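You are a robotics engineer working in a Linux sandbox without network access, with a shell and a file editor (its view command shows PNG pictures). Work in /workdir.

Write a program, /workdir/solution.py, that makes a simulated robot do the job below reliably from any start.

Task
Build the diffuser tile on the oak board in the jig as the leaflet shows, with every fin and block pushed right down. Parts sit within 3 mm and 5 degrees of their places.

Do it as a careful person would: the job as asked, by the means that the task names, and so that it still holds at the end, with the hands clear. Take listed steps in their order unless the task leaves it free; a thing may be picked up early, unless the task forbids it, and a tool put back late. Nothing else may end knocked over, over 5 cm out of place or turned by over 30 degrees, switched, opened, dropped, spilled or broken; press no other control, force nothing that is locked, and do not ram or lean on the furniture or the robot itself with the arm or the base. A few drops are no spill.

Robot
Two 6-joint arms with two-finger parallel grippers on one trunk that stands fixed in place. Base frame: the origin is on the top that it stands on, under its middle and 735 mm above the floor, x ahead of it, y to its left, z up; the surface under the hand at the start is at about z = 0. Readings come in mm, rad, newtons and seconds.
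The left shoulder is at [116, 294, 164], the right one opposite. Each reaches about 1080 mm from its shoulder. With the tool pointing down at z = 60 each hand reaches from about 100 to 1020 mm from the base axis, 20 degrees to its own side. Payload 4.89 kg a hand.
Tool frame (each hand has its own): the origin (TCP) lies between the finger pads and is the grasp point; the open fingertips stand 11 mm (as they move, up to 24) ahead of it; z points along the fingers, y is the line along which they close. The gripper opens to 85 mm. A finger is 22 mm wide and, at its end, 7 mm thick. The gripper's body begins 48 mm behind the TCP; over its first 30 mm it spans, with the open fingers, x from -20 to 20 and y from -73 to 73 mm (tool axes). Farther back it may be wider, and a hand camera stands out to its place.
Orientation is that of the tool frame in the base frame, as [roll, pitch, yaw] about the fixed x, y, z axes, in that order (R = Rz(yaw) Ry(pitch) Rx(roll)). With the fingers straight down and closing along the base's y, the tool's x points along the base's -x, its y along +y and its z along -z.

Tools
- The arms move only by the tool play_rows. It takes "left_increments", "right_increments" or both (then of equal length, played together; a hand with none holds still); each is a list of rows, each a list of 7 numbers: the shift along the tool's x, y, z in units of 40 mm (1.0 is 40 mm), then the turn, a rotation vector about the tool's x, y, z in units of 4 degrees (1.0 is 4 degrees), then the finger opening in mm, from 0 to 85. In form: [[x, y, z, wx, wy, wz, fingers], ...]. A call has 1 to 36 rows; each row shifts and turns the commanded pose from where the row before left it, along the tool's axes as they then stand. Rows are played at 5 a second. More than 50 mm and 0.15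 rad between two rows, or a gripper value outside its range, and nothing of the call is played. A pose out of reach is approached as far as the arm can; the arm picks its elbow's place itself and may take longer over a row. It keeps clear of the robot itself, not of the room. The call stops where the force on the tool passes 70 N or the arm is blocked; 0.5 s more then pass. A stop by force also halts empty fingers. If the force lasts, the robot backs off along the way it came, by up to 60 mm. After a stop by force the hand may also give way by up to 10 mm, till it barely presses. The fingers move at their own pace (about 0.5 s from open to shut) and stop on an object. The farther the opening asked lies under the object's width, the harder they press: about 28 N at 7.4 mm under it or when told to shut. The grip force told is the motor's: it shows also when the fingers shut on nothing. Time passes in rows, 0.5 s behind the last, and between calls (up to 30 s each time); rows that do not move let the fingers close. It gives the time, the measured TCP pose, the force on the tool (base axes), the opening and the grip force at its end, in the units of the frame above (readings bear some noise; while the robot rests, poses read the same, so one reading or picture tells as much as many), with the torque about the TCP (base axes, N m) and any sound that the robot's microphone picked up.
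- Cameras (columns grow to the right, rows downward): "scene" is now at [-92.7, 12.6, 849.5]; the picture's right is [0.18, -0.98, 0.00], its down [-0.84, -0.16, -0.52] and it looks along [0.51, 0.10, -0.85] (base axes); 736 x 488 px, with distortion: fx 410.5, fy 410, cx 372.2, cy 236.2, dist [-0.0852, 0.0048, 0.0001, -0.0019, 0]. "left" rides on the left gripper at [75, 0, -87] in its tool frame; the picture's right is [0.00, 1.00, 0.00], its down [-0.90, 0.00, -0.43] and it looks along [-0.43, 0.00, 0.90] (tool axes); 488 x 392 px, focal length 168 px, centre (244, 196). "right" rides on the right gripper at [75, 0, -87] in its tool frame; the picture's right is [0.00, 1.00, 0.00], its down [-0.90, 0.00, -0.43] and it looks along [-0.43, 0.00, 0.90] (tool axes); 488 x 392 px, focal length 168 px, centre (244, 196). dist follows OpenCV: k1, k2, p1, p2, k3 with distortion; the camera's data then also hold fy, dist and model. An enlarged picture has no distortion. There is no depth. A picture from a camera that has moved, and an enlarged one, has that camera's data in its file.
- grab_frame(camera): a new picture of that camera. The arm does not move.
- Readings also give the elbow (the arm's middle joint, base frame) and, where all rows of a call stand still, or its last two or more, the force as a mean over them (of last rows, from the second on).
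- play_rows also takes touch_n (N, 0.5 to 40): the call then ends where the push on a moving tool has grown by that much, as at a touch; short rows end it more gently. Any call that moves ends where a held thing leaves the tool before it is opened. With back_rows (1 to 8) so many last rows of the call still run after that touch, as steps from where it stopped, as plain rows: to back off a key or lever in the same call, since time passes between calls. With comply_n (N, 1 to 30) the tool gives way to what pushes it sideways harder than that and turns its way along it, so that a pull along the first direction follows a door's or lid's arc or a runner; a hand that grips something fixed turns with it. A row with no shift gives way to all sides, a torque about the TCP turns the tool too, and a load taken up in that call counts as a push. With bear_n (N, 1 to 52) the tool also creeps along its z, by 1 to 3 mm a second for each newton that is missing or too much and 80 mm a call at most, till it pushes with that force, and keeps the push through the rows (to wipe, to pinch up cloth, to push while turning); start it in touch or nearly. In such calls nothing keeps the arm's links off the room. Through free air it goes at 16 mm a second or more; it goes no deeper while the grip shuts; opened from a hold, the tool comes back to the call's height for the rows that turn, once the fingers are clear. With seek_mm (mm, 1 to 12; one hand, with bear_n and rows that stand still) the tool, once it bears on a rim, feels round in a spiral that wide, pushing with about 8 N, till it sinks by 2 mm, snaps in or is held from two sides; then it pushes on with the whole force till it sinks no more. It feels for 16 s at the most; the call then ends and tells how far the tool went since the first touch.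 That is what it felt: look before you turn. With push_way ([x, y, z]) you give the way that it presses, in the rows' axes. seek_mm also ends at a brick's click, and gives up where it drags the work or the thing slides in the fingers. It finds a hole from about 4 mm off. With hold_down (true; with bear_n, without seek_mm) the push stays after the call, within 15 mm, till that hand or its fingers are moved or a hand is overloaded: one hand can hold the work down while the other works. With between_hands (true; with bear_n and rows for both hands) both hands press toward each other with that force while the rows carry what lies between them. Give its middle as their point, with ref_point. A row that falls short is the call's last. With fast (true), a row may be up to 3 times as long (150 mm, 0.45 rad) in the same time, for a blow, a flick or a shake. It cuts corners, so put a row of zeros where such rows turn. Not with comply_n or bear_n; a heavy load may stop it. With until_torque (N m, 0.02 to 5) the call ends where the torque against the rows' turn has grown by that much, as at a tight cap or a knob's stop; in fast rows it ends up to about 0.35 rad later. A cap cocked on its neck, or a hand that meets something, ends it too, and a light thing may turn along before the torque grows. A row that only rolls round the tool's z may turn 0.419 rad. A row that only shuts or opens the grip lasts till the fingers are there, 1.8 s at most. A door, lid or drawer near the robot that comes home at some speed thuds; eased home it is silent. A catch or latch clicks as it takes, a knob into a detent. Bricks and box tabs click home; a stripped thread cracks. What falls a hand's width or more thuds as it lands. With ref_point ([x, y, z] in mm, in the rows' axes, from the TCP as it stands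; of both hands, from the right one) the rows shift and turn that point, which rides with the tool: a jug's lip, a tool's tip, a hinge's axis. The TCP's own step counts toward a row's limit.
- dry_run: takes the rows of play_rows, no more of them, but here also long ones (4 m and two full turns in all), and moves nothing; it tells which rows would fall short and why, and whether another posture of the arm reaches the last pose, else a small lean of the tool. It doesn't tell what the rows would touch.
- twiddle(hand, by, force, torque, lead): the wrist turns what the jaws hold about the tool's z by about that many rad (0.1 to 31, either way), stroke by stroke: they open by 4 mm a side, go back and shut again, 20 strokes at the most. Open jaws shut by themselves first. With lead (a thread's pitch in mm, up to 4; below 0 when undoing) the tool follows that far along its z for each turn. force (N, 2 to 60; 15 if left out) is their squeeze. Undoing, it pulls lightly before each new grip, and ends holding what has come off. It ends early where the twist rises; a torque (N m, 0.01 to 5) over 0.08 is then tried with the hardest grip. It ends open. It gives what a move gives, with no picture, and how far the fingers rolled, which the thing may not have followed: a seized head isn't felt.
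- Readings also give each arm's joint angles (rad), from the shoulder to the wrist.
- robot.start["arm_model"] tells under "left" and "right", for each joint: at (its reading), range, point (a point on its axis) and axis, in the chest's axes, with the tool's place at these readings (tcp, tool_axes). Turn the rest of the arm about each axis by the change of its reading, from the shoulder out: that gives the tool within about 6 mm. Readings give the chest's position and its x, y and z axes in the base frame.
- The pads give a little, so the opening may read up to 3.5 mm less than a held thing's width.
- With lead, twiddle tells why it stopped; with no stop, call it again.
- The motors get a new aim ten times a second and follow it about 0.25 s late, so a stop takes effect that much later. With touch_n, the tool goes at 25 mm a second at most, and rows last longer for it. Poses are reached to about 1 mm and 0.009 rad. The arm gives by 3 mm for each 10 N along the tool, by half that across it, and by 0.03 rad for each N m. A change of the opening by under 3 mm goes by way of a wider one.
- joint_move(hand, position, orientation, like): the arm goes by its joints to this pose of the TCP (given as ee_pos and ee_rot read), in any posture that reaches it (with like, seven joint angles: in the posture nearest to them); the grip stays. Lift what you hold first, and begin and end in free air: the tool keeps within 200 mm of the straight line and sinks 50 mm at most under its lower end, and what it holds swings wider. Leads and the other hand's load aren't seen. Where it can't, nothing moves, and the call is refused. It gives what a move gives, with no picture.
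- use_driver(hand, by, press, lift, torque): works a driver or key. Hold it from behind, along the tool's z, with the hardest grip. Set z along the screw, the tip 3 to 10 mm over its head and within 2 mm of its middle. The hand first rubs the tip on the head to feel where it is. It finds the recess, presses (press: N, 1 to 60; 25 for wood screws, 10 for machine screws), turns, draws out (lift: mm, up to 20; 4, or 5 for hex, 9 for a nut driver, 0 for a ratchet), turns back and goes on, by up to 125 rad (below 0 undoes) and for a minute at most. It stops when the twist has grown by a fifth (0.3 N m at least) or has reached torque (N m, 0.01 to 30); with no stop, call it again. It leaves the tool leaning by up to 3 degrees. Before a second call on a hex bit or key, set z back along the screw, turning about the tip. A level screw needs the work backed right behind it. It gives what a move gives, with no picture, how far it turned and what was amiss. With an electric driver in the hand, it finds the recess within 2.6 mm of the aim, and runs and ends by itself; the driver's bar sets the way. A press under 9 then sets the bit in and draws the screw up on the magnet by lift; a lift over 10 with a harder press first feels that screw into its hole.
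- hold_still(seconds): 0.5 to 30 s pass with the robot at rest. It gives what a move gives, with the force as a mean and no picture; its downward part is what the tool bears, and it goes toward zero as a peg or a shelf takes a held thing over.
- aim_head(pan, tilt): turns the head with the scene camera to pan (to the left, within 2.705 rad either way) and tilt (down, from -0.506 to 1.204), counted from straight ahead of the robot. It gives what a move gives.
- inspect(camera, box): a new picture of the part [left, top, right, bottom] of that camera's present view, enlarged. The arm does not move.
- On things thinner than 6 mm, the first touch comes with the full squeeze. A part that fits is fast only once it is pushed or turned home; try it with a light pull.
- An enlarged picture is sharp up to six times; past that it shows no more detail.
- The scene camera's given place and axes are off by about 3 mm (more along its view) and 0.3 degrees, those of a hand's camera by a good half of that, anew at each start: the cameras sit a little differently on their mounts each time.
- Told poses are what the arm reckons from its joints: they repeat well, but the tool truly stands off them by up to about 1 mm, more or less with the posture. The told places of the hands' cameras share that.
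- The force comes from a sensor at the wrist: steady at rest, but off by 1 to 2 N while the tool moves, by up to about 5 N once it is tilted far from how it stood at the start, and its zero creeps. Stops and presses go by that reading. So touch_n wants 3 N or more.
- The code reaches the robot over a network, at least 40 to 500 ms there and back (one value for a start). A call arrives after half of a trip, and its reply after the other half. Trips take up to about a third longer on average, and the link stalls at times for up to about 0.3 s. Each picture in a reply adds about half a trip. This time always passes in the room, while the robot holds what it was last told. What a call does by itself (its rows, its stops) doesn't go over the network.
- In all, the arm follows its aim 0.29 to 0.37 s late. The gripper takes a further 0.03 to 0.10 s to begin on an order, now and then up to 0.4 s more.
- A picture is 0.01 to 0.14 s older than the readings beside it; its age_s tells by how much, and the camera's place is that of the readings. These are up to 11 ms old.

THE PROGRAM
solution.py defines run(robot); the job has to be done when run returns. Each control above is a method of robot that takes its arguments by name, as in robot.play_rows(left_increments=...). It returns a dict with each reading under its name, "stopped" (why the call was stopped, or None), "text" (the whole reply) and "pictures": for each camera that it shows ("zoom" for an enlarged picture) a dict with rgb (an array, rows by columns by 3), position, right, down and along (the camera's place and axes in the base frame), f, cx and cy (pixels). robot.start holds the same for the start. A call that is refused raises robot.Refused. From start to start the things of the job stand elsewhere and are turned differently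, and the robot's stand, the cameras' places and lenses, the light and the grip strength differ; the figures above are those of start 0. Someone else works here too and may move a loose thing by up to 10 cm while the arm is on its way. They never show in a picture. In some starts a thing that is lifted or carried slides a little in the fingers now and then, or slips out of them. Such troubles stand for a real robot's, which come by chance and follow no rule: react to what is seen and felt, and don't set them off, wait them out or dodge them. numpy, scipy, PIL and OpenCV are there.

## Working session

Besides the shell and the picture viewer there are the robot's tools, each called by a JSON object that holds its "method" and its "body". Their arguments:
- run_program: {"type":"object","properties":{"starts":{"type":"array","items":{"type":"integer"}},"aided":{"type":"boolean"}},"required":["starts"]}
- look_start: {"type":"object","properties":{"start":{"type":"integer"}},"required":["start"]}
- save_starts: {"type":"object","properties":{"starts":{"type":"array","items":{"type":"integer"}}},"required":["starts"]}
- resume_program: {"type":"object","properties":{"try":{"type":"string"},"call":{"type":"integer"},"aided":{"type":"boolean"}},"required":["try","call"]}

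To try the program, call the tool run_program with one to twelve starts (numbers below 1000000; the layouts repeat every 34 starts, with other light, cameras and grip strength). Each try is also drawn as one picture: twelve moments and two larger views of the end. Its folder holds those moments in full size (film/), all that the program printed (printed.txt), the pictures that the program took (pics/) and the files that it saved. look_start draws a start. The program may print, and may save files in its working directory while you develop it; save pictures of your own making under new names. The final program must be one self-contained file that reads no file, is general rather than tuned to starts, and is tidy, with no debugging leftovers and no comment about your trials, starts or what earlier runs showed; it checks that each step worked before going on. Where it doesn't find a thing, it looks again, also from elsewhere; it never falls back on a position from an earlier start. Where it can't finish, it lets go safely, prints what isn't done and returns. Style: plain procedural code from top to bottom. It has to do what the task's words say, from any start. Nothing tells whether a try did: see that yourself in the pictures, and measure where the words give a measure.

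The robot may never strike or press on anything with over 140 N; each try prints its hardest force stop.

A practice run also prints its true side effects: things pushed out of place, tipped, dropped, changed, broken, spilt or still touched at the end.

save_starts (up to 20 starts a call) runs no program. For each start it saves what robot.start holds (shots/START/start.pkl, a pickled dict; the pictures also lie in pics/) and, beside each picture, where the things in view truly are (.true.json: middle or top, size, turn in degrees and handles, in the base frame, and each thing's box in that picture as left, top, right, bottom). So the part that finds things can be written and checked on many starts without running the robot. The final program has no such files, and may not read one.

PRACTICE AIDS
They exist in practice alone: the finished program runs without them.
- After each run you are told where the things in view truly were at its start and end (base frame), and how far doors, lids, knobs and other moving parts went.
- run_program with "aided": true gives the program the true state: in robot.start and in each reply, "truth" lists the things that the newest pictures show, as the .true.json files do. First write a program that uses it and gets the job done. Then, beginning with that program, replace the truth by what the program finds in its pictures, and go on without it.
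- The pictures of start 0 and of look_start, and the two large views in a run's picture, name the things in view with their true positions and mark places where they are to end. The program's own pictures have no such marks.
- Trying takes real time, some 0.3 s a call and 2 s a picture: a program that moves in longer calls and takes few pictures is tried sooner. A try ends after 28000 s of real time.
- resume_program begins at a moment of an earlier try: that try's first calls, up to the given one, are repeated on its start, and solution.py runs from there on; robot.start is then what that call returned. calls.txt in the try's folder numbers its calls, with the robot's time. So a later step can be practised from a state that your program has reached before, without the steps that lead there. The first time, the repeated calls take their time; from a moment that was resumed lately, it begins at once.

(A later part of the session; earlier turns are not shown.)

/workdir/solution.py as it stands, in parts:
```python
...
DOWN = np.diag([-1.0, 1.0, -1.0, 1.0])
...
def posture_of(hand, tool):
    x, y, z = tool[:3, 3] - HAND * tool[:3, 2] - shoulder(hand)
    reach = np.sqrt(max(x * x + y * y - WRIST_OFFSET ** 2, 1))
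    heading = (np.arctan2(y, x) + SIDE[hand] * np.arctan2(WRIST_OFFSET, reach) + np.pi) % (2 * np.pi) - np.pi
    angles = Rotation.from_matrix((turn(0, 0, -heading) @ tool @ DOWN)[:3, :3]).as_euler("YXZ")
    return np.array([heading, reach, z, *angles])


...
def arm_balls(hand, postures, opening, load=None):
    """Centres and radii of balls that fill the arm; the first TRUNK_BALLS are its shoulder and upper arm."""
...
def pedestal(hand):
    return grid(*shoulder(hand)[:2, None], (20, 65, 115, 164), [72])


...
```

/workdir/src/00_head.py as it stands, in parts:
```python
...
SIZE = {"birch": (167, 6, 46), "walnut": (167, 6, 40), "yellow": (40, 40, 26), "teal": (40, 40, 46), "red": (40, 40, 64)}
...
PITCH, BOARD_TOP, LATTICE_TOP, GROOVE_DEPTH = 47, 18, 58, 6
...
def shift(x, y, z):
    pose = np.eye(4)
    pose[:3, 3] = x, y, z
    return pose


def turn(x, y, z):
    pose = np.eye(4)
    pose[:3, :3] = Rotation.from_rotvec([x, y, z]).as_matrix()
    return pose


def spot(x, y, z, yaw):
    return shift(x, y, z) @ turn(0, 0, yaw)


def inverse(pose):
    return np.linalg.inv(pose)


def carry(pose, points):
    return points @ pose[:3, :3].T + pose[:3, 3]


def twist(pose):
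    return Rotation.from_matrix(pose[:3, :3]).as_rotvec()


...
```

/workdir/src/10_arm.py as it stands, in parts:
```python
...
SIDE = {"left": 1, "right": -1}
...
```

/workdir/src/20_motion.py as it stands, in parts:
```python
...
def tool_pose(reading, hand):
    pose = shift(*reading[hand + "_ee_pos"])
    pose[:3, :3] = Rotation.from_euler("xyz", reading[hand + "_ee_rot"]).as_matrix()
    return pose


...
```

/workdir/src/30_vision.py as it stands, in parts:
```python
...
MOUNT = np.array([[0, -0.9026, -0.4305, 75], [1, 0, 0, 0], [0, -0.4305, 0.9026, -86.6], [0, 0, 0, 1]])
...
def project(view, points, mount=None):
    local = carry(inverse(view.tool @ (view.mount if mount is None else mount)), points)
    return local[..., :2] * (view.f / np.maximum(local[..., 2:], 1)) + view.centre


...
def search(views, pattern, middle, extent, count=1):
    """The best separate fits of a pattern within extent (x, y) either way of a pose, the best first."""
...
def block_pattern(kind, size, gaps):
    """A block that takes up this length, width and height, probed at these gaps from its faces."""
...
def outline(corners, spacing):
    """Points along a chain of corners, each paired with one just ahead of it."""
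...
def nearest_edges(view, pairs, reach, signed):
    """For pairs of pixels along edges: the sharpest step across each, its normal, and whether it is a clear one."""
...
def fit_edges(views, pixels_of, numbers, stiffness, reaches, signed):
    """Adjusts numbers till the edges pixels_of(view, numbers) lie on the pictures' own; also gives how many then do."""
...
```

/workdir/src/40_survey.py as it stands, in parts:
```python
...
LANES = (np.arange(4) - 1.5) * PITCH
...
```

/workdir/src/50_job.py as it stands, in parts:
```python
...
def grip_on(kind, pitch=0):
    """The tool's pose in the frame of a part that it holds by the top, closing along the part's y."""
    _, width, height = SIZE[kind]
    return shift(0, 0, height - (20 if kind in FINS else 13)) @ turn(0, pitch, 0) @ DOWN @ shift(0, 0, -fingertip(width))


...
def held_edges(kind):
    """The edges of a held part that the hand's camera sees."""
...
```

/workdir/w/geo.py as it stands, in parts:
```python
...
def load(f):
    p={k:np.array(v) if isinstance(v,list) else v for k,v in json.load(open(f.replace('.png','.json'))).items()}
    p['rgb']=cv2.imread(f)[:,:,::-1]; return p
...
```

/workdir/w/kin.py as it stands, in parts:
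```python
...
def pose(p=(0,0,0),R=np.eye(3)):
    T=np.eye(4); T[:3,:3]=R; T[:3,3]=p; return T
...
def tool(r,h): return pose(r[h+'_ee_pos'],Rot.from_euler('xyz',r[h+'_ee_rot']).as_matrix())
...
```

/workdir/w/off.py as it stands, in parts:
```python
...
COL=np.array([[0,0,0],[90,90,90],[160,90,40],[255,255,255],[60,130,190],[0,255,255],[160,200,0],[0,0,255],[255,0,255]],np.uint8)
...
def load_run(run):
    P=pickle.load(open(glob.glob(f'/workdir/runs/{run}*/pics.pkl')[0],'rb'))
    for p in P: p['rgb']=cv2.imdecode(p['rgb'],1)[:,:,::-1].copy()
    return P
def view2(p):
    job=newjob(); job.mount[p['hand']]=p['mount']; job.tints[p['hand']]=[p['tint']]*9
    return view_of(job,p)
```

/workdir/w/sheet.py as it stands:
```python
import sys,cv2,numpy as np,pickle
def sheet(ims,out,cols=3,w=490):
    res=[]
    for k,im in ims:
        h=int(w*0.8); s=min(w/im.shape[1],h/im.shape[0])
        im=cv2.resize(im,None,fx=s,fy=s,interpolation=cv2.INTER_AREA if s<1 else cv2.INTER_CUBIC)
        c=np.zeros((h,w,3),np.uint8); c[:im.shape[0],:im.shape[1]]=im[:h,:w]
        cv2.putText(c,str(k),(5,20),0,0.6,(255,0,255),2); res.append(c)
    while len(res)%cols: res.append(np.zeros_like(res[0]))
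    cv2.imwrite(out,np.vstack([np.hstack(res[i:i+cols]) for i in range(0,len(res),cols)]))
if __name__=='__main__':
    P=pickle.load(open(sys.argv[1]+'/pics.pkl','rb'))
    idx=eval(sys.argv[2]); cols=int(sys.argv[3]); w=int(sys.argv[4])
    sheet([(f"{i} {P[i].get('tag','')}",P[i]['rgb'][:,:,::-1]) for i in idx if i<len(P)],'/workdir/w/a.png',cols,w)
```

View /workdir/w/o.png

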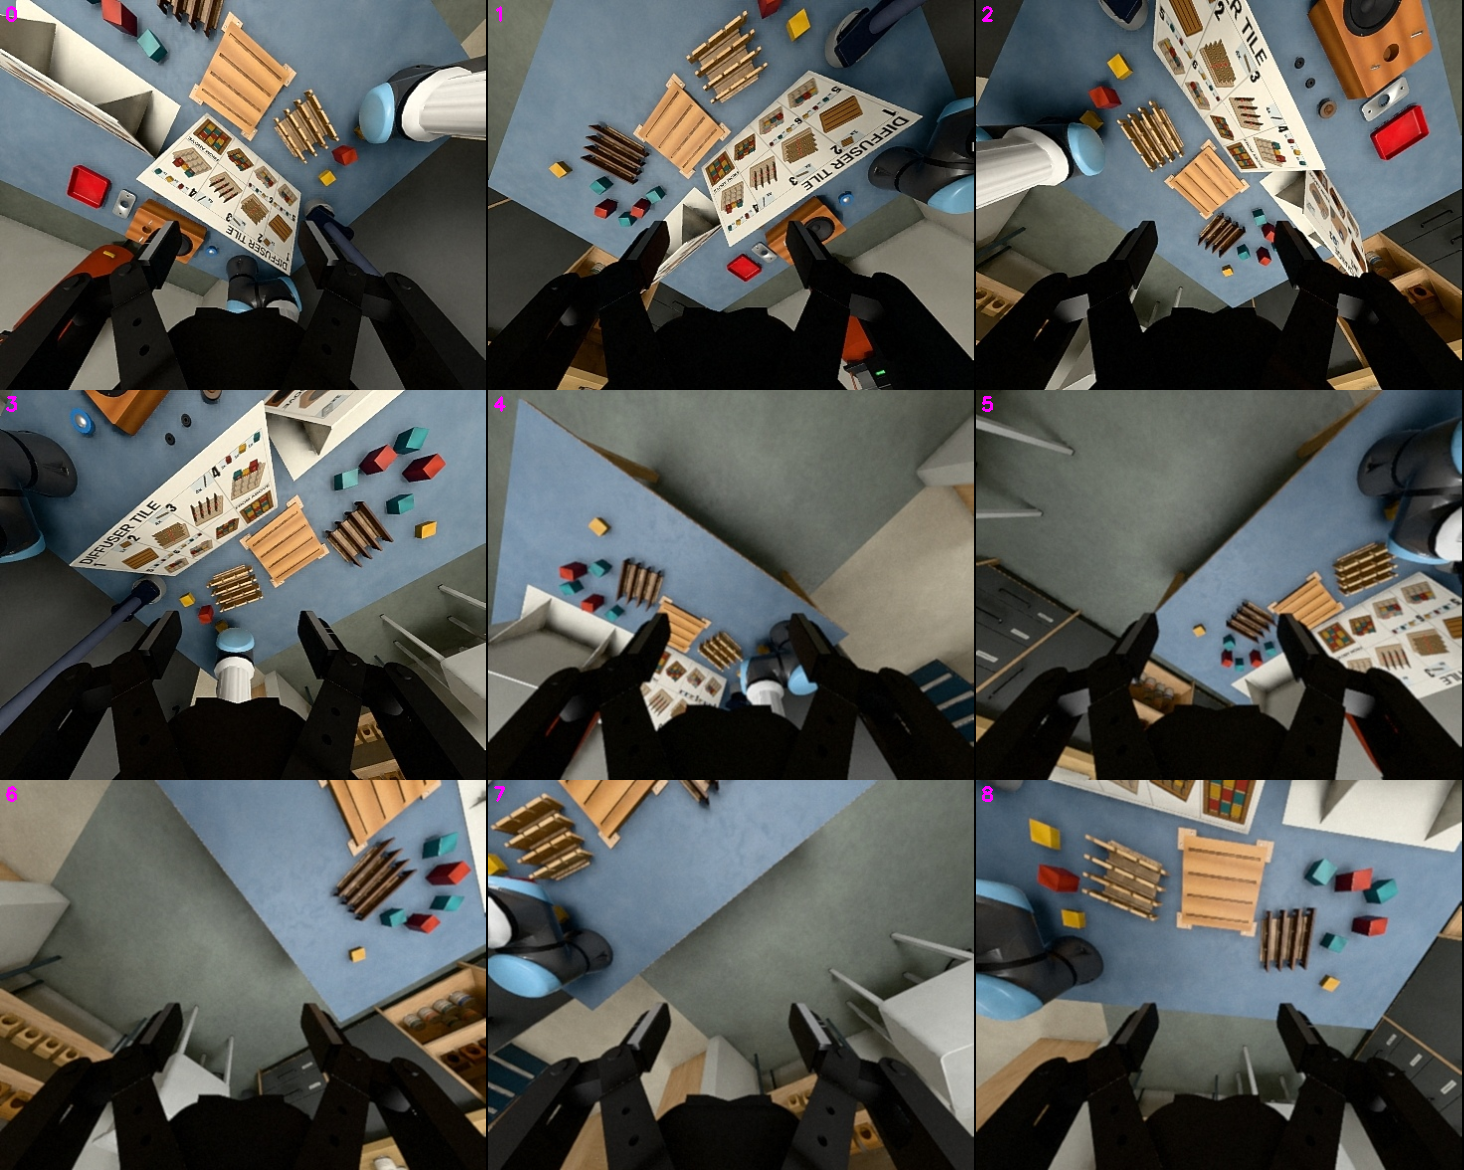

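```bash
cd /workdir && ls shots/25 shots/25/pics && cat shots/25/pics/*scene.json | head -c 900; python3 - <<'E'
import cv2,glob,numpy as np
ims=[cv2.imread(glob.glob(f'/workdir/shots/{k}/pics/*scene.png')[0]) for k in (25,10,0,3)]
ims=[np.clip((i/255.)**0.6*255,0,255).astype(np.uint8) for i in ims]
cv2.imwrite('/workdir/w/o.png',np.vstack([np.hstack(ims[:2]),np.hstack(ims[2:])]))
E
```

```text
shots/25:
pics
start.pkl

shots/25/pics:
000_left.json
000_left.png
000_left.true.json
000_right.json
000_right.png
000_right.true.json
000_scene.json
000_scene.png
000_scene.true.json
{"position": [-97.1, -25.9, 849.0], "right": [-0.3794, -0.9252, 0.0], "down": [-0.7912, 0.3245, -0.5183], "along": [0.4796, -0.1967, -0.8552], "f": 380.0, "cx": 372.2, "cy": 236.2, "fy": 379.5, "dist": [-0.0852, 0.0048, 0.0001, -0.0019, 0], "model": "radial", "age_s": 0.037}
```

View /workdir/w/o.png

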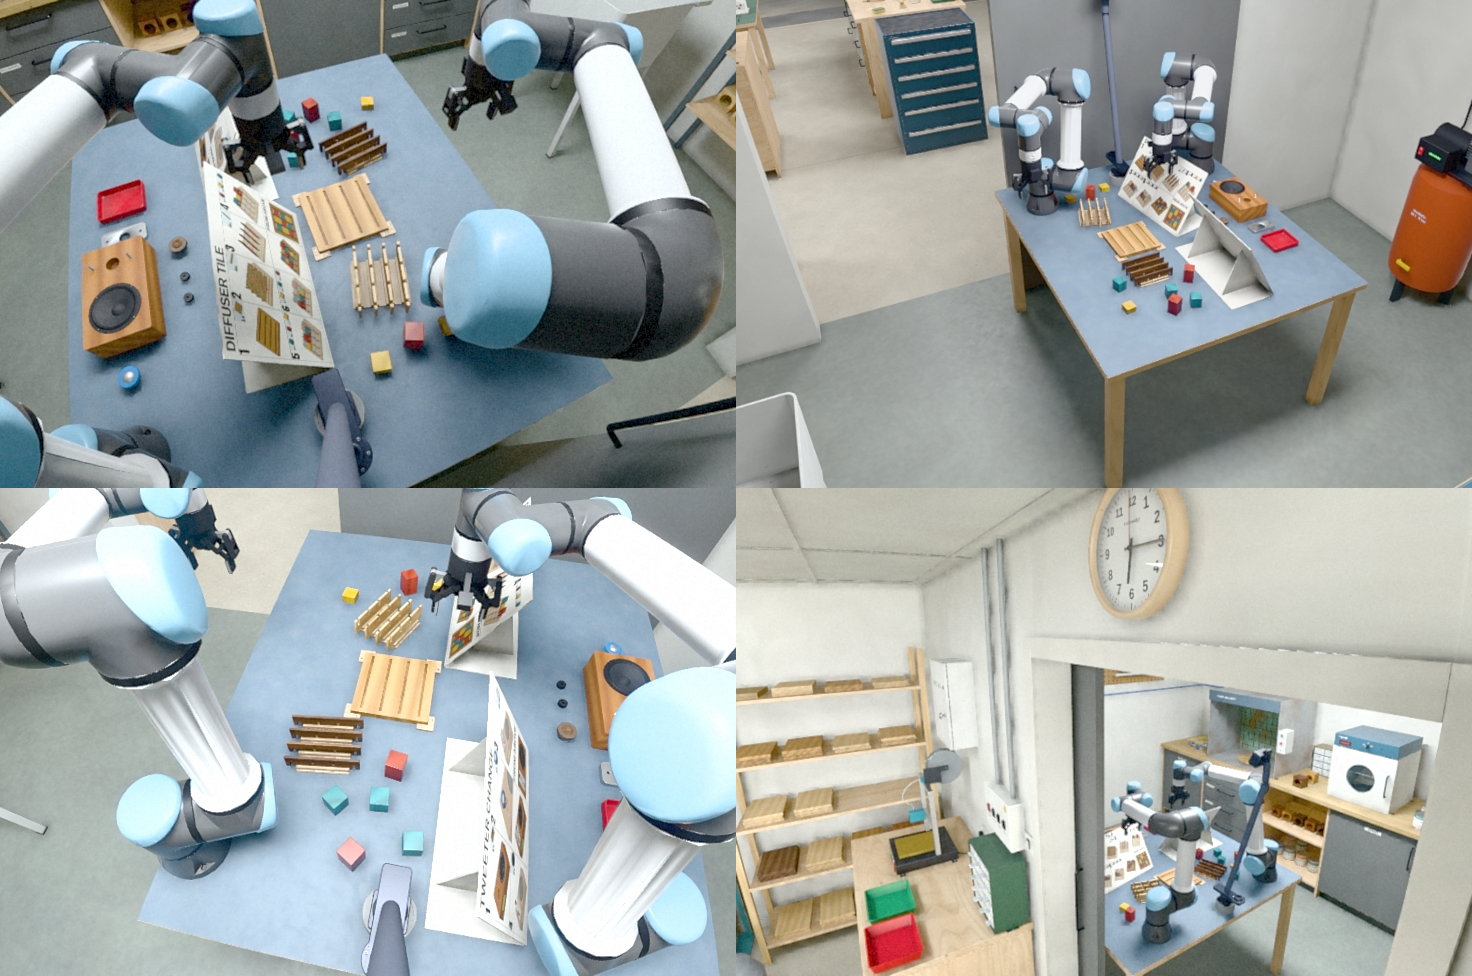

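```bash
cd /workdir && python3 - <<'E'
import cv2,glob,numpy as np
ims=[cv2.imread(glob.glob(f'/workdir/shots/{k}/pics/*scene.png')[0]) for k in (25,10)]
ims=[np.clip((i/255.)**0.5*255,0,255).astype(np.uint8) for i in ims]
a=cv2.resize(ims[0][340:488,400:736],None,fx=4,fy=4,interpolation=cv2.INTER_CUBIC)
b=cv2.resize(ims[1][0:168,220:556],None,fx=4,fy=4,interpolation=cv2.INTER_CUBIC)
cv2.imwrite('/workdir/w/o.png',np.vstack([a,b]))
E
cat shots/10/pics/000_scene.json
```

```text
{"position": [2344.4, -1151.0, 1541.2], "right": [0.4225, 0.9064, 0.0], "down": [0.5256, -0.245, -0.8147], "along": [-0.7384, 0.3442, -0.5799], "f": 620.2, "cx": 372.2, "cy": 236.2, "fy": 619.5, "dist": [-0.0852, 0.0048, 0.0001, -0.0019, 0], "model": "radial", "age_s": 0.076}
```

View /workdir/w/o.png

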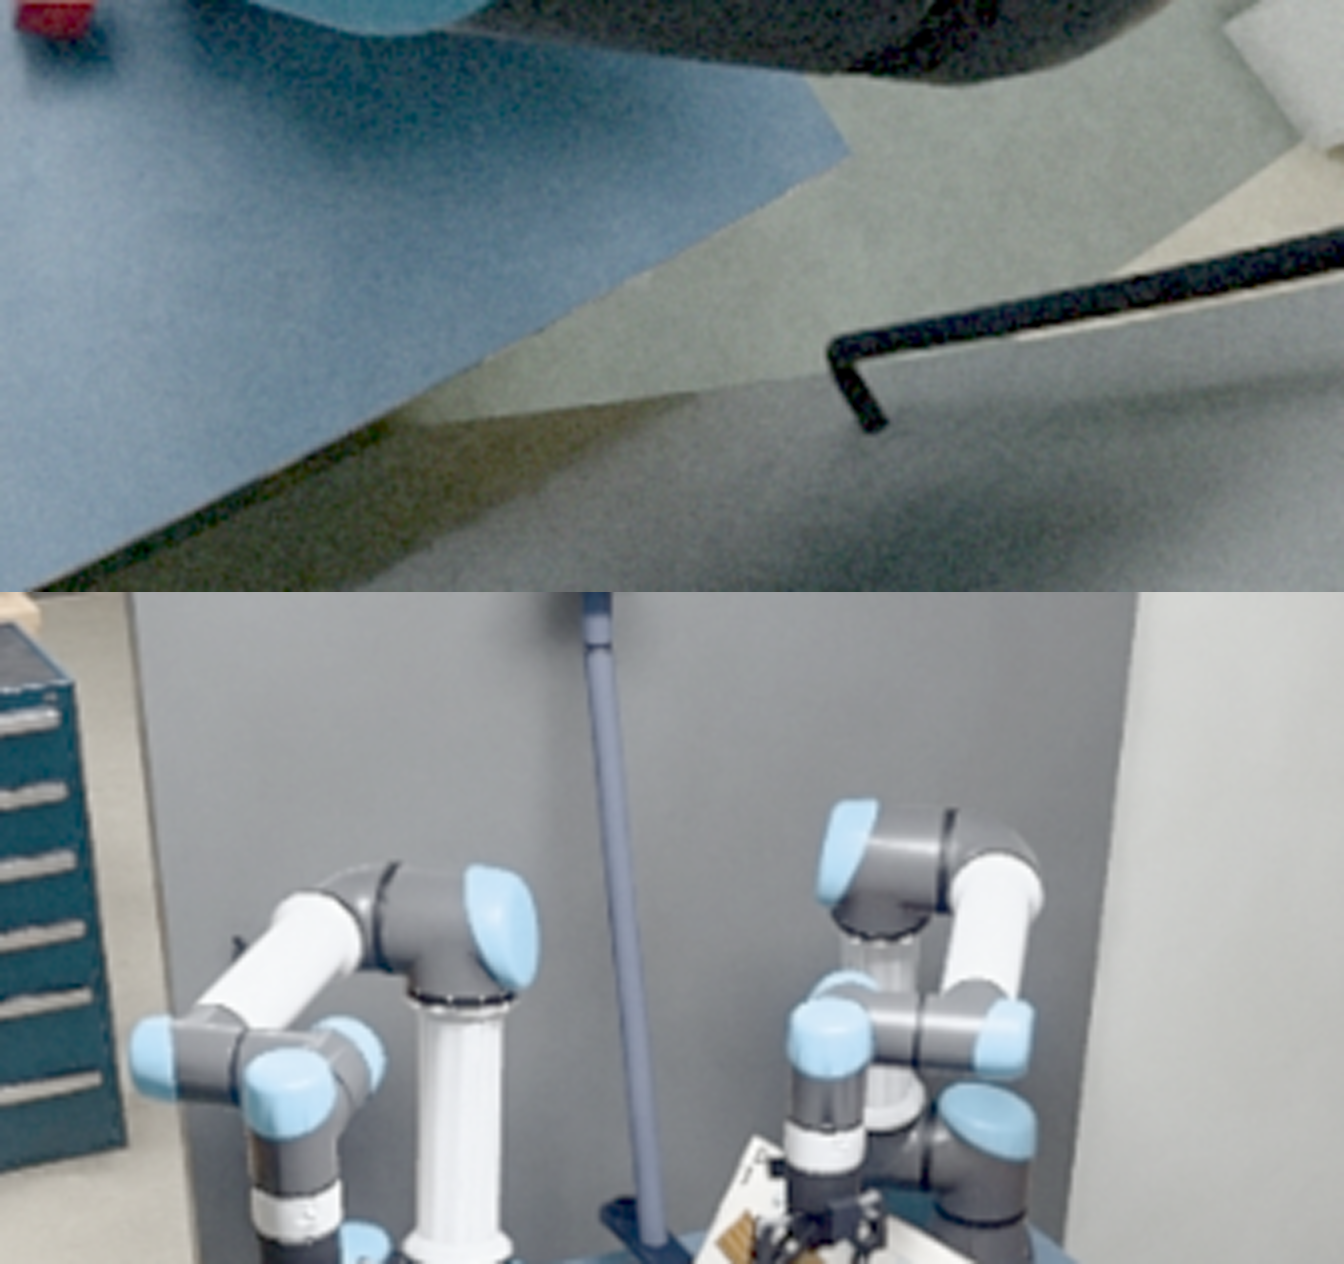

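```bash
cd /workdir && python3 - <<'E'
import cv2,json,numpy as np
np.set_printoptions(precision=0,suppress=True)
def ray(k,u,v):
    c=json.load(open(f'/workdir/shots/{k}/pics/000_scene.json'))
    K=np.array([[c['f'],0,c['cx']],[0,c['fy'],c['cy']],[0,0,1]])
    x,y=cv2.undistortPoints(np.array([[[u,v]]],float),K,np.array(c['dist']))[0,0]
    return np.array(c['position']),np.array(c['along'])+x*np.array(c['right'])+y*np.array(c['down'])
def onz(k,u,v,z):
    p,d=ray(k,u,v); return p+d*(z-p[2])/d[2]
def onx(k,u,v,x):
    p,d=ray(k,u,v); return p+d*(x-p[0])/d[0]
z=lambda a,b:(400+a/4,340+b/4)
print('door foot',onz(25,*z(430,425),-725))
print('table corner',onz(25,*z(850,152),0),onz(25,*z(30,590),0), onz(25,386,54,0),onz(25,72,150,0),onz(25,70,400,0))
for X in (-200,-215,-230): print(X,'edge',onx(25,*z(1344,285),X),'handle foot',onx(25,*z(875,425),X),'bar',onx(25,*z(838,350),X+45),onx(25,*z(1344,248),X+45))
print('10 corners',[onz(10,u-736,v,0) for u,v in ((996,191),(1107,377),(1367,286))], onz(10,1134-736,240,18))
print('0 corners',[onz(0,u,v-488,0) for u,v in ((139,919),(311,530),(626,563))])
E
```

```text
door foot [-258. -508. -725.]
table corner [-166. -577.    0.] [-170.  -70.    0.] [1108. -577.    0.] [1052.  556.    0.] [240. 552.   0.]
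-200 edge [-200. -333.  515.] handle foot [-200. -286.  384.] bar [-155. -212.  519.] [-155. -213.  650.]
-215 edge [-215. -377.  466.] handle foot [-215. -324.  316.] bar [-170. -260.  434.] [-170. -261.  598.]
-230 edge [-230. -422.  418.] handle foot [-230. -362.  248.] bar [-185. -309.  348.] [-185. -309.  546.]
10 corners [array([-184., -565.,    0.]), array([1098., -574.,    0.]), array([1115.,  540.,    0.])] [ 476. -160.   18.]
0 corners [array([-102.,  473.,    0.]), array([1174.,  468.,    0.]), array([1222., -632.,    0.])]
```

```bash
cd /workdir/w && cat > t11.py <<'E'
from off import *
import sys
def grooves_of(): return np.vstack([outline([(x, y + side, BOARD_TOP) for x, side in ((-84, -3.45), (84, -3.45), (84, 3.45), (-84, 3.45),(-84, -3.45))], 11) for y in LANES])
P=load_run('013_start68')
ims=[]
for k in (11,12,13,14):
    v=view2(P[k]); im=cv2.resize(P[k]['rgb'][:,:,::-1],None,fx=1,fy=1)
    print(k,P[k]['window'],v.tool[:3,3])
    ims.append(im.copy())
cv2.imwrite('o.png',np.vstack([np.hstack(ims[:2]),np.hstack(ims[2:])]))
E
python3 t11.py
```

```text
11 (114, 50, 374, 259) [530.7  76.6 140.4]
12 (114, 50, 374, 259) [530.6  76.7 140.6]
13 (114, 50, 374, 259) [530.5  76.8 140.4]
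14 (114, 50, 374, 259) [530.4  76.7 140.2]
```

View /workdir/w/o.png

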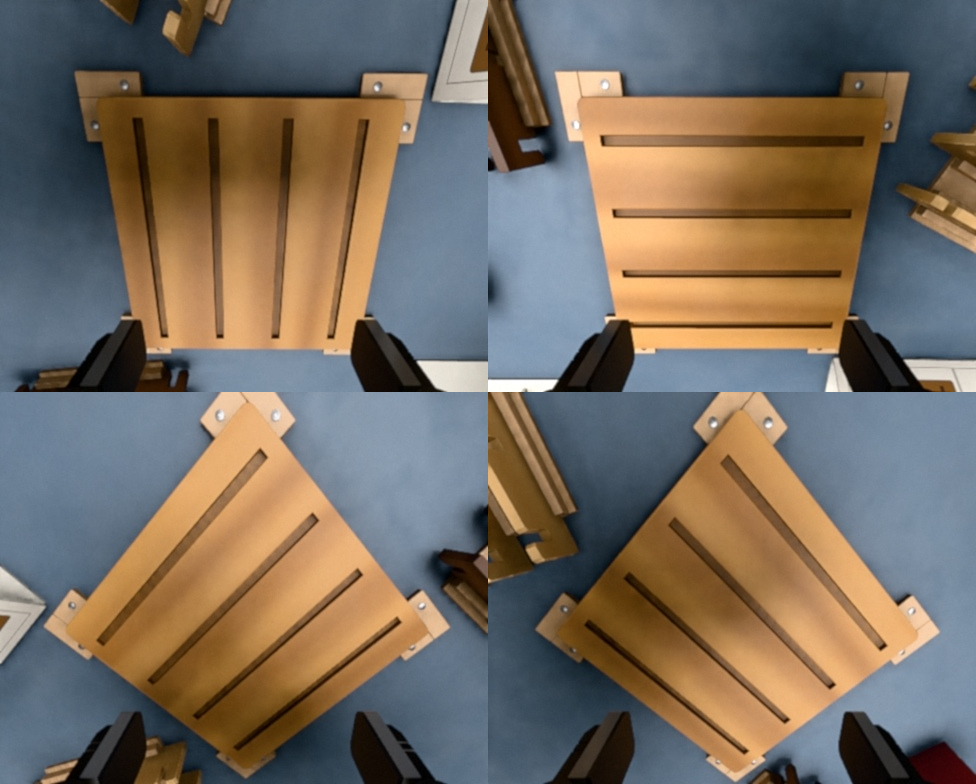

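```bash
cd /workdir/w && cat > t12.py <<'E'
from off import *
def told(p,tool):
    C=np.eye(4); C[:3,:3]=np.c_[p['right'],p['down'],p['along']]; C[:3,3]=p['position']
    return inverse(tool)@C
for run in ('013_start68','013_start71','013_start93','013_start95','012'):
    P=load_run(run)
    for k in (0,4,9,12,13,15):
        p=P[k]; M=told(p,tool_pose(p['r'],p['hand']))
        print(run,k,p['hand'],p['window'] is not None,M[:3,3],np.degrees(twist(inverse(MOUNT)@M)),p['f'],p['cx'],p['cy'],'| fit',p['mount'][:3,3],np.degrees(twist(inverse(MOUNT)@p['mount'])))
for k in range(34):
    s=pickle.load(open(f'/workdir/shots/{k}/start.pkl','rb'))
    print(k,[(told(s['pictures'][h],tool_pose(s,h))[:3,3].round(1).tolist(),np.degrees(twist(inverse(MOUNT)@told(s['pictures'][h],tool_pose(s,h)))).round(1).tolist(),s['pictures'][h]['f']) for h in SIDE]) if k<8 else 0
E
python3 t12.py
```

```text
013_start68 0 left False [ 74.9  -0.5 -86.9] [ 0.  -0.   0.1] 167.7 244.0 196.0 | fit [ 75.    0.  -86.6] [0. 0. 0.]
013_start68 4 right False [ 74.4   1.8 -86.3] [-0. -0.  0.] 167.7 244.0 196.0 | fit [ 75.    0.  -86.6] [0. 0. 0.]
013_start68 9 left False [ 75.5  -0.2 -86.8] [ 0.1 -0.1  0.1] 167.7 244.0 196.0 | fit [ 75.    0.  -86.6] [0. 0. 0.]
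013_start68 12 left True [ 75.7   0.3 -86.8] [0.1 0.1 0. ] 314.5 244.0 273.8 | fit [ 75.    0.  -86.6] [0. 0. 0.]
013_start68 13 left True [ 74.5   0.5 -86.7] [-0.1 -0.1  0. ] 314.5 244.0 273.8 | fit [ 75.    0.  -86.6] [0. 0. 0.]
013_start68 15 left True [ 74.5  -0.4 -86.9] [ 0.1 -0.   0. ] 314.5 244.0 273.8 | fit [ 79.1  -1.8 -95.2] [-0.  -0.1  0.1]
013_start71 0 left False [ 74.8  -0.4 -87.2] [-0.  0.  0.] 167.7 244.0 196.0 | fit [ 75.    0.  -86.6] [0. 0. 0.]
013_start71 4 right False [ 75.2   1.3 -86.5] [0.  0.  0.1] 167.7 244.0 196.0 | fit [ 75.    0.  -86.6] [0. 0. 0.]
013_start71 9 left False [ 75.2  -0.5 -87.1] [0.  0.1 0. ] 167.7 244.0 196.0 | fit [ 75.    0.  -86.6] [0. 0. 0.]
013_start71 12 left True [ 75.6   0.  -87.3] [-0.1  0.   0.1] 314.5 244.0 273.8 | fit [ 75.    0.  -86.6] [0. 0. 0.]
013_start71 13 left True [ 75.5   0.5 -87.2] [-0.1 -0.1 -0. ] 314.5 244.0 273.8 | fit [ 75.    0.  -86.6] [0. 0. 0.]
013_start71 15 left True [ 74.7  -0.  -87.1] [ 0.1  0.  -0. ] 314.5 244.0 273.8 | fit [ 75.2   0.9 -88.7] [ 0.1 -0.  -0.1]
013_start93 0 left False [ 74.9  -0.1 -87.2] [-0.1 -0.1  0.2] 167.7 244.0 196.0 | fit [ 75.    0.  -86.6] [0. 0. 0.]
013_start93 4 right False [ 75.3   1.  -86.6] [ 0.  -0.1  0.2] 167.7 244.0 196.0 | fit [ 75.    0.  -86.6] [0. 0. 0.]
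013_start93 9 right False [ 74.2  -1.  -86.5] [ 0.  -0.1  0. ] 167.7 244.0 196.0 | fit [ 75.    0.  -86.6] [0. 0. 0.]
013_start93 12 right True [ 75.6   0.7 -86.7] [ 0.1 -0.   0.2] 314.5 244.0 273.8 | fit [ 75.    0.  -86.6] [0. 0. 0.]
013_start93 13 right True [ 74.    0.9 -87. ] [-0.  -0.1  0.1] 314.5 244.0 273.8 | fit [ 75.    0.  -86.6] [0. 0. 0.]
013_start93 15 right True [ 74.2   1.  -86.9] [-0.1 -0.   0.1] 386.0 244.0 324.9 | fit [ 75.7   0.5 -84.7] [-0.2  0.   0. ]
013_start95 0 left False [ 75.2  -0.6 -87.2] [-0.1 -0.  -0. ] 167.7 244.0 196.0 | fit [ 75.    0.  -86.6] [0. 0. 0.]
013_start95 4 right False [ 73.9   1.2 -86.3] [-0.1 -0.1 -0.1] 167.7 244.0 196.0 | fit [ 75.    0.  -86.6] [0. 0. 0.]
013_start95 9 left False [ 75.5  -0.2 -87. ] [ 0.  -0.1 -0.1] 167.7 244.0 196.0 | fit [ 75.    0.  -86.6] [0. 0. 0.]
013_start95 12 left True [ 75.3   0.  -87.1] [ 0.1 -0.1 -0.1] 314.5 244.0 273.8 | fit [ 75.    0.  -86.6] [0. 0. 0.]
013_start95 13 left True [ 74.3  -0.  -87.2] [0.1 0.1 0. ] 314.5 244.0 273.8 | fit [ 75.    0.  -86.6] [0. 0. 0.]
013_start95 15 left True [ 74.5   0.6 -87.3] [0.2 0.1 0. ] 314.5 244.0 273.8 | fit [ 75.6  -1.4 -87.2] [-0.1  0.2 -0.2]
012 0 left False [ 74.7   0.4 -87. ] [ 0.   0.1 -0.1] 167.7 244.0 196.0 | fit [ 75.    0.  -86.6] [0. 0. 0.]
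012 4 right False [ 76.2  -0.8 -86.5] [-0.1  0.  -0.1] 167.7 244.0 196.0 | fit [ 75.    0.  -86.6] [0. 0. 0.]
012 9 left False [ 74.2   0.1 -87.2] [-0.   0.1 -0. ] 167.7 244.0 196.0 | fit [ 75.    0.  -86.6] [0. 0. 0.]
012 12 left True [ 74.7  -0.1 -87.2] [-0.1  0.  -0.1] 314.5 244.0 273.8 | fit [ 75.    0.  -86.6] [0. 0. 0.]
012 13 left True [ 75.6  -0.4 -87.3] [ 0.2  0.1 -0.2] 314.5 244.0 273.8 | fit [ 75.    0.  -86.6] [0. 0. 0.]
012 15 left True [ 75.3   0.3 -87.1] [-0.   0.2 -0.1] 314.5 244.0 273.8 | fit [ 74.7  -0.2 -86.5] [ 0.  0. -0.]
0 [([75.3, -0.6, -87.2], [0.0, -0.0, -0.1], 167.7), ([73.9, 1.0, -86.5], [0.0, -0.1, -0.2], 167.7)]
1 [([74.7, 0.2, -87.0], [0.1, -0.0, -0.1], 167.7), ([76.1, 0.2, -86.4], [0.1, 0.1, -0.0], 167.7)]
2 [([75.1, -0.1, -87.0], [-0.1, 0.1, 0.0], 167.7), ([76.2, -0.4, -86.6], [-0.0, -0.0, 0.1], 167.7)]
3 [([75.6, 0.6, -87.1], [0.0, -0.1, 0.1], 167.7), ([74.4, -1.3, -86.3], [-0.0, -0.0, 0.0], 167.7)]
4 [([74.6, -0.6, -87.3], [0.1, -0.0, 0.0], 167.7), ([75.4, 1.4, -86.0], [0.1, 0.0, 0.0], 167.7)]
5 [([74.8, -0.6, -86.9], [-0.0, -0.1, 0.0], 167.7), ([74.7, 1.4, -86.1], [0.1, -0.1, -0.0], 167.7)]
6 [([75.1, 0.4, -87.5], [0.0, 0.0, 0.0], 167.7), ([75.1, -1.1, -86.6], [-0.0, -0.1, -0.0], 167.7)]
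7 [([75.1, 0.5, -87.1], [0.1, -0.1, -0.0], 167.7), ([75.6, -1.8, -86.4], [0.1, 0.1, 0.0], 167.7)]
```

```bash
cd /workdir/w && cat > t11.py <<'E'
from off import *
import sys
np.set_printoptions(precision=2)
grooves=np.vstack([outline([(x, y + side, BOARD_TOP) for x, side in ((-84, -3.45), (84, -3.45), (84, 3.45), (-84, 3.45),(-84, -3.45))], 11) for y in LANES])
for run,B in (('013_start68',(530.8,76.2,-179.7)),('013_start71',(324,30,-90)),('013_start93',(468.1,-174.5,.5)),('013_start95',(531.2,77.1,179.6)),('012',(532.1,73.5,179.6))):
  P=load_run(run)
  ks=[k for k in range(20) if k<len(P) and P[k]['window'] and np.allclose(P[k]['mount'],MOUNT)]
  views=[view2(P[k]) for k in ks]
  board0=spot(B[0],B[1],0,np.radians(B[2]))
  for name,st in (('shift',np.r_[0,0,0.5,0,[0.2]*6,1e3]),('both',np.r_[0,0,0.5,0,[0.2]*6,0.05]),('focal',np.r_[0,0,0.5,0,.2,.2,1e3,[0.2]*3,0.0])):
    def poses(n): return board0@spot(*n[:3],n[3]/100),MOUNT@shift(*n[4:7])@turn(*n[7:10]/200)
    def pixels_of(view,n):
        b,m=poses(n)
        return (project(view,carry(b,grooves),m)-view.centre)*(1+n[10]/200)+view.centre
    n,share=fit_edges(views,pixels_of,np.zeros(11),st,(16,12,8,5,3,3),True)
    res=np.concatenate([(((pixels_of(v,n)[:,0]-e[0])*e[1]).sum(1))[e[2]] for v in views for e in [nearest_edges(v,pixels_of(v,n),3,True)]])
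    b,m=poses(n)
    print(run,name,b[:3,3],'shift',n[4:7],'rot',np.degrees(n[7:10]/200),'f%%: %.2f'%(n[10]/2),'share %.2f'%share,'mad %.3f'%np.median(abs(res)))
E
python3 t11.py
```

```text
013_start68 shift [528.79  75.15  -0.14] shift [-1.84  0.03 -9.53] rot [-0.03 -0.08  0.09] f%: -0.00 share 0.96 mad 0.165
013_start68 both [528.78  75.15  -0.14] shift [-1.79  0.34 -7.98] rot [ 0.05 -0.09  0.08] f%: -0.71 share 0.96 mad 0.163
013_start68 focal [528.79  75.16  -7.72] shift [-1.9  -2.65 -0.  ] rot [ 0.12 -0.06  0.07] f%: -1.22 share 0.96 mad 0.168
013_start71 shift [324.88  29.76  -0.24] shift [ 0.93  0.72 -2.02] rot [ 0.09 -0.04 -0.12] f%: -0.00 share 0.98 mad 0.155
013_start71 both [324.88  29.76  -0.17] shift [ 0.92  0.94 -1.11] rot [ 0.14 -0.04 -0.12] f%: -0.45 share 0.98 mad 0.154
013_start71 focal [324.88  29.75  -0.93] shift [ 0.94  0.71 -0.  ] rot [ 0.17 -0.04 -0.12] f%: -0.65 share 0.98 mad 0.154
013_start93 shift [ 470.1  -174.58    0.34] shift [ 0.5  -1.48  1.38] rot [-0.21  0.03  0.02] f%: -0.00 share 0.97 mad 0.189
013_start93 both [ 470.1  -174.58    0.4 ] shift [ 0.51 -1.33  1.97] rot [-0.18  0.02  0.03] f%: -0.31 share 0.97 mad 0.188
013_start93 focal [ 470.1  -174.58    2.05] shift [ 0.5  -0.72  0.  ] rot [-0.2   0.03  0.01] f%: -0.07 share 0.97 mad 0.185
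013_start95 shift [529.94  74.87  -0.32] shift [-1.41 -0.24 -0.78] rot [-0.05  0.16 -0.15] f%: -0.00 share 0.99 mad 0.144
013_start95 both [529.93  74.87  -0.23] shift [-1.38 -0.05 -0.16] rot [-0.01  0.15 -0.12] f%: -0.33 share 0.99 mad 0.138
013_start95 focal [529.93  74.87  -0.35] shift [-1.37 -0.1  -0.  ] rot [-0.01  0.14 -0.11] f%: -0.36 share 0.99 mad 0.141
012 shift [530.06  75.07   0.26] shift [-0.16  0.3   0.25] rot [ 0.04  0.01 -0.01] f%: 0.00 share 0.97 mad 0.169
012 both [530.07  75.07   0.24] shift [-0.16  0.25  0.11] rot [ 0.03  0.01 -0.01] f%: 0.07 share 0.97 mad 0.166
012 focal [530.06  75.07   0.3 ] shift [-0.17  0.25  0.  ] rot [ 0.03  0.02 -0.02] f%: 0.10 share 0.97 mad 0.163
```

```bash
cd /workdir/w && cat > t13.py <<'E'
from off import *
ims=[]
for run,k in (('013_start68',26),('013_start95',19),('013_start93',17),('013_start95',25)):
    P=load_run(run); p=P[k]; v=view2(p); kind,pose=p['load']
    im=cv2.resize(p['rgb'][:,:,::-1],None,fx=1.5,fy=1.5,interpolation=cv2.INTER_CUBIC)
    e=held_edges(kind)[:,0]
    for m,c in ((None,(0,0,255)),(MOUNT,(0,255,0))):
        for u in project(v,carry(v.tool@inverse(grip_on(kind)),e),m): cv2.circle(im,(int(((u[0]+.5)*1.5-.5)*8),int(((u[1]+.5)*1.5-.5)*8)),6,c,-1,cv2.LINE_AA,3)
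    ims.append(im[:,183:549])
cv2.imwrite('o.png',np.hstack(ims))
E
python3 t13.py
```

```text
(no output)
```

View /workdir/w/o.png

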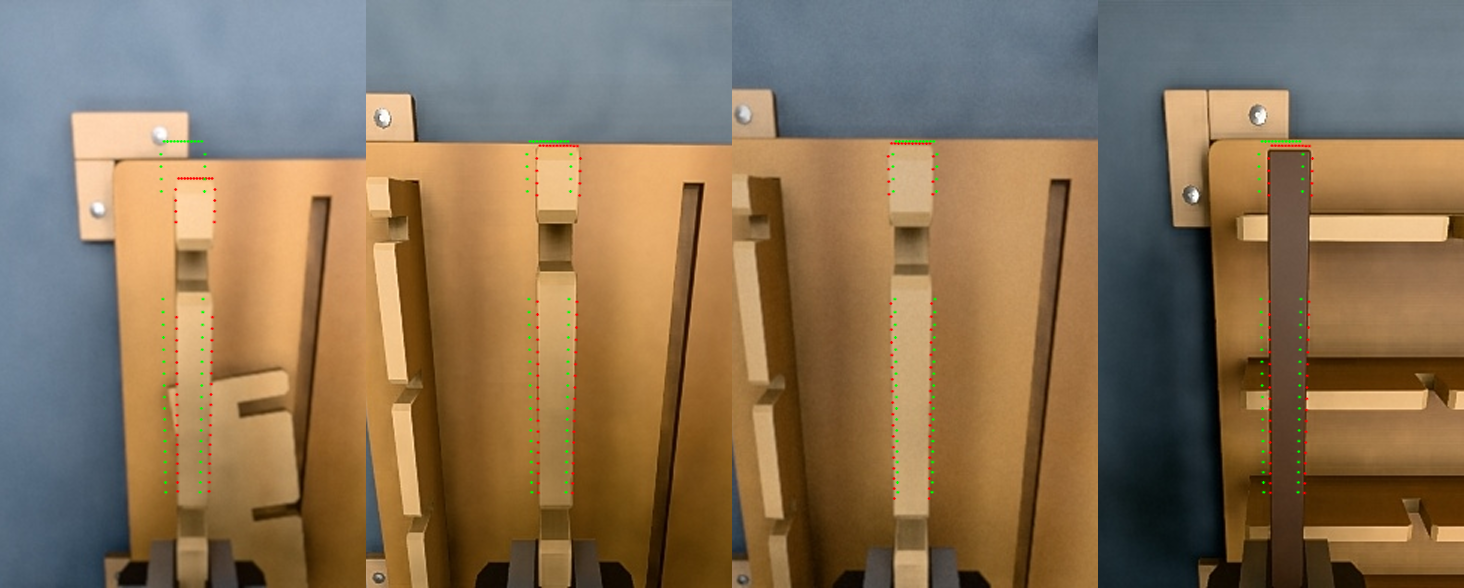

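```bash
cd /workdir/w && cat > t14.py <<'E'
from off import *
ims=[]
for run,k,kind in (('013_start71',35,'red'),('013_start95',46,'yellow')):
    P=load_run(run); p=P[k]; v=view2(p)
    t=min([t for t in p['truth'] if kind in t['name']],key=lambda t:np.hypot(*(t['centre'][:2]-v.tool[:2,3])))
    fits=search([v],block_pattern(kind,SIZE[kind],(1.5,4)),shift(*t['centre'][:2],0),(132,132),6)
    print(t['centre'],[(f.pose[:2,3],round(f.score,2)) for f in fits])
    ims.append(np.hstack([p['rgb'][:,:,::-1],COL[v.shades]]))
cv2.imwrite('o.png',np.vstack(ims))
s=pickle.load(open('/workdir/shots/3/start.pkl','rb'))
print([j['range'] for j in s['arm_model']['left']['joints']] if 'joints' in s['arm_model']['left'] else s['arm_model']['left'])
E
python3 t14.py; grep -n "survey" ../runs/013_start71/log.txt ../runs/013_start95/log.txt ../runs/013_start93/log.txt
```

```text
[431.0, -237.0, 32.0] [(array([ 432.2, -236.5]), np.float64(0.47))]
[934.0, -70.0, 13.0] [(array([932.8, -73.4]), np.float64(0.45))]
{'at': [0.09512, -0.06894, 0.0, 1.74341, 1.67447, 1.57027, 0.09442], 'range': [[-2.96706, 2.96706], [-1.65806, 1.95477], [0.0, 0.0], [0.03491, 2.86234], [-1.15192, 4.76475], [-2.96706, 2.96706], [-3.05433, 3.05433]], 'point': [[60.0, 420.0, 0.0], [46.9, 282.6, 0.0], [46.9, 282.6, 0.0], [30.2, 415.8, 424.0], [418.3, 378.8, 383.4], [406.3, 252.4, 383.4], [505.8, 242.8, 283.4]], 'axis': [[0.0, 0.0, -1.0], [0.0949, 0.9955, 0.0], [0.0, 0.0, 0.0], [0.0949, 0.9955, 0.0], [-0.0949, -0.9955, 0.0], [0.9955, -0.0949, 0.0], [0.0001, 0.0005, 1.0]], 'slides': [False, False, False, False, False, False, False], 'tcp': [505.8, 242.8, 141.4], 'tool_axes': [[-1.0, 0.0006, 0.0001], [0.0006, 1.0, -0.0005], [-0.0001, -0.0005, -1.0]]}
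../runs/013_start71/log.txt:1:[ 27   62.5] survey board (326.8,29.1,0.0,-89.1) leaf ['(580.4,290.0,0.0,-81.3)', '(564.8,-295.6,0.0,90.8)'] b(373.3,248.5,6.0,70.9) w(302.7,-227.8,6.0,18.6) y(292.6,448.9,0.0,105.0) y(149.5,284.7,0.0,87.2) y(214.6,-333.2,0.0,84.7) t(145.7,-260.0,0.0,30.2) t(305.8,-310.1,0.0,16.6) t(383.5,-358.5,0.0,-8.4) r(212.1,467.5,0.0,43.9) r(432.8,-237.3,0.0,5.4) r(263.3,-418.4,0.0,59.2)
../runs/013_start95/log.txt:1:[ 27   58.2] survey board (531.2,77.1,0.0,179.6) leaf ['(666.8,-165.2,0.0,-177.7)', '(198.8,-168.4,0.0,0.3)'] b(799.6,92.5,6.0,12.8) w(370.3,165.6,6.0,84.0) y(191.3,332.1,0.0,11.2) y(932.7,154.9,0.0,2.4) y(934.7,-69.5,0.0,-7.0) t(188.3,159.2,0.0,83.2) t(112.2,122.6,0.0,33.8) t(190.7,76.5,0.0,22.0) r(270.8,-3.7,0.0,38.3) r(1043.9,-34.8,0.0,50.7) r(100.2,193.5,0.0,82.7)
../runs/013_start93/log.txt:5:[ 28   64.0] survey board (468.1,-174.5,0.0,0.5) leaf ['(320.0,54.8,0.0,-6.5)', '(809.6,63.8,0.0,179.7)'] b(260.9,-136.2,6.0,163.5) w(721.2,-272.8,6.0,100.6) y(67.3,-116.3,0.0,38.8) y(846.8,-401.4,0.0,83.4) t(698.9,-112.5,0.0,70.3) t(861.1,-132.5,0.0,45.9) t(799.2,-271.9,0.0,-16.3) r(778.3,-120.7,0.0,95.5) r(867.5,-213.1,0.0,20.1) r(82.6,-204.5,0.0,64.4)
```

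View /workdir/w/o.png

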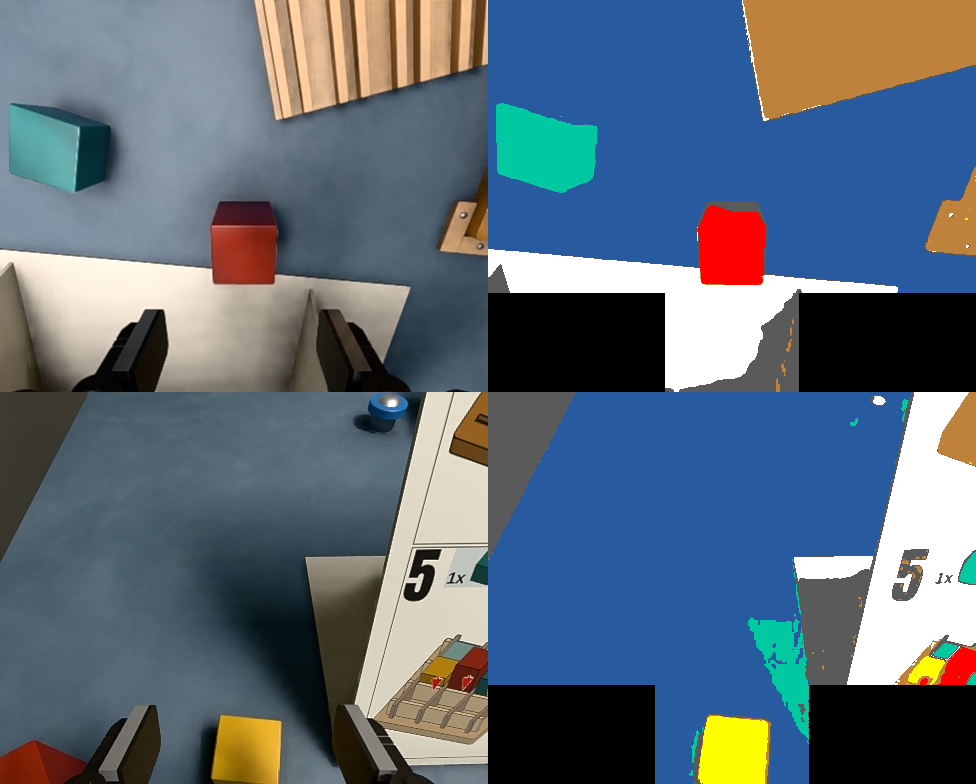

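```bash
cd /workdir/w && cat > t10.py <<'E'
from off import *
for z in (49.7,35.5):
    T=spot(292.4,447.4,z,np.radians(-74.1)+np.pi)@DOWN
    p=posture_of('left',T)
    c,r,a=arm_balls('left',p[None],62); c=c[0]
    D=np.linalg.norm(c[:,None]-c[None],axis=2)-r[:,None]-r[None]
    print(p)
    for name,sl in (('wrist1',slice(21,24)),('wrist2',slice(24,26)),('hand',slice(26,-1)),('cam',slice(-1,None))):
        own=pedestal('left')
        print(name,'trunk',D[sl,:10].min().round(),D[sl,:10].min(0).argmin(),'ped',(np.linalg.norm(c[sl,None]-own[:,:3],axis=2)-r[sl,None]-own[:,3]).min().round())
P=load_run('013_start71'); p=P[35]; v=view2(p)
hsv=cv2.cvtColor(cv2.GaussianBlur(((p['rgb']+4.)/p['tint']/255).astype(np.float32),(0,0),.7),cv2.COLOR_RGB2HSV)
print(hsv[198:216:2,244]*[1,100,100])
E
python3 t10.py; grep -rh "fall short\|falls short" /workdir/runs/00*/printed.txt | cut -c1-400 | sort | uniq | head -8; grep -l dry_run /workdir/runs/*/solution.py | head
```

```text
[  0.7 191.8 127.7   0.    0.    1.1]
wrist1 trunk 43.0 2 ped 45.0
wrist2 trunk 79.0 1 ped 113.0
hand trunk 69.0 1 ped 89.0
cam trunk 76.0 1 ped 158.0
[  0.7 191.8 113.5   0.    0.    1.1]
wrist1 trunk 33.0 2 ped 34.0
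wrist2 trunk 70.0 1 ped 106.0
hand trunk 74.0 1 ped 89.0
cam trunk 78.0 1 ped 158.0
[[210.8  29.8  42.5]
 [221.9  24.   39.4]
 [283.2  34.3  18.7]
 [315.5  49.6  18.6]
 [319.8  50.9  20.5]
 [320.9  49.2  21.6]
 [326.3  51.   22.4]
 [333.9  54.3  23.6]
 [336.3  56.9  24.3]]
```

```bash
cd /workdir/w && cat > t15.py <<'E'
from off import *
ims=[]
for run,ks in (('013_start95',(34,36,38,41,43,45)),('013_start71',(32,34))):
  P=load_run(run)
  for k in ks:
    p=P[k]; v=view2(p); kind,pose=p['load']
    im=p['rgb'][:,:,::-1].copy()
    for u in project(v,carry(v.tool@inverse(grip_on(kind)),held_edges(kind)[:,0])): cv2.circle(im,(int(u[0]*8),int(u[1]*8)),5,(255,255,255),-1,cv2.LINE_AA,3)
    ims.append(cv2.resize(im[40:340,94:394],None,fx=1.2,fy=1.2,interpolation=cv2.INTER_CUBIC))
cv2.imwrite('o.png',np.vstack([np.hstack(ims[:4]),np.hstack(ims[4:])]))
E
python3 t15.py
```

```text
(no output)
```

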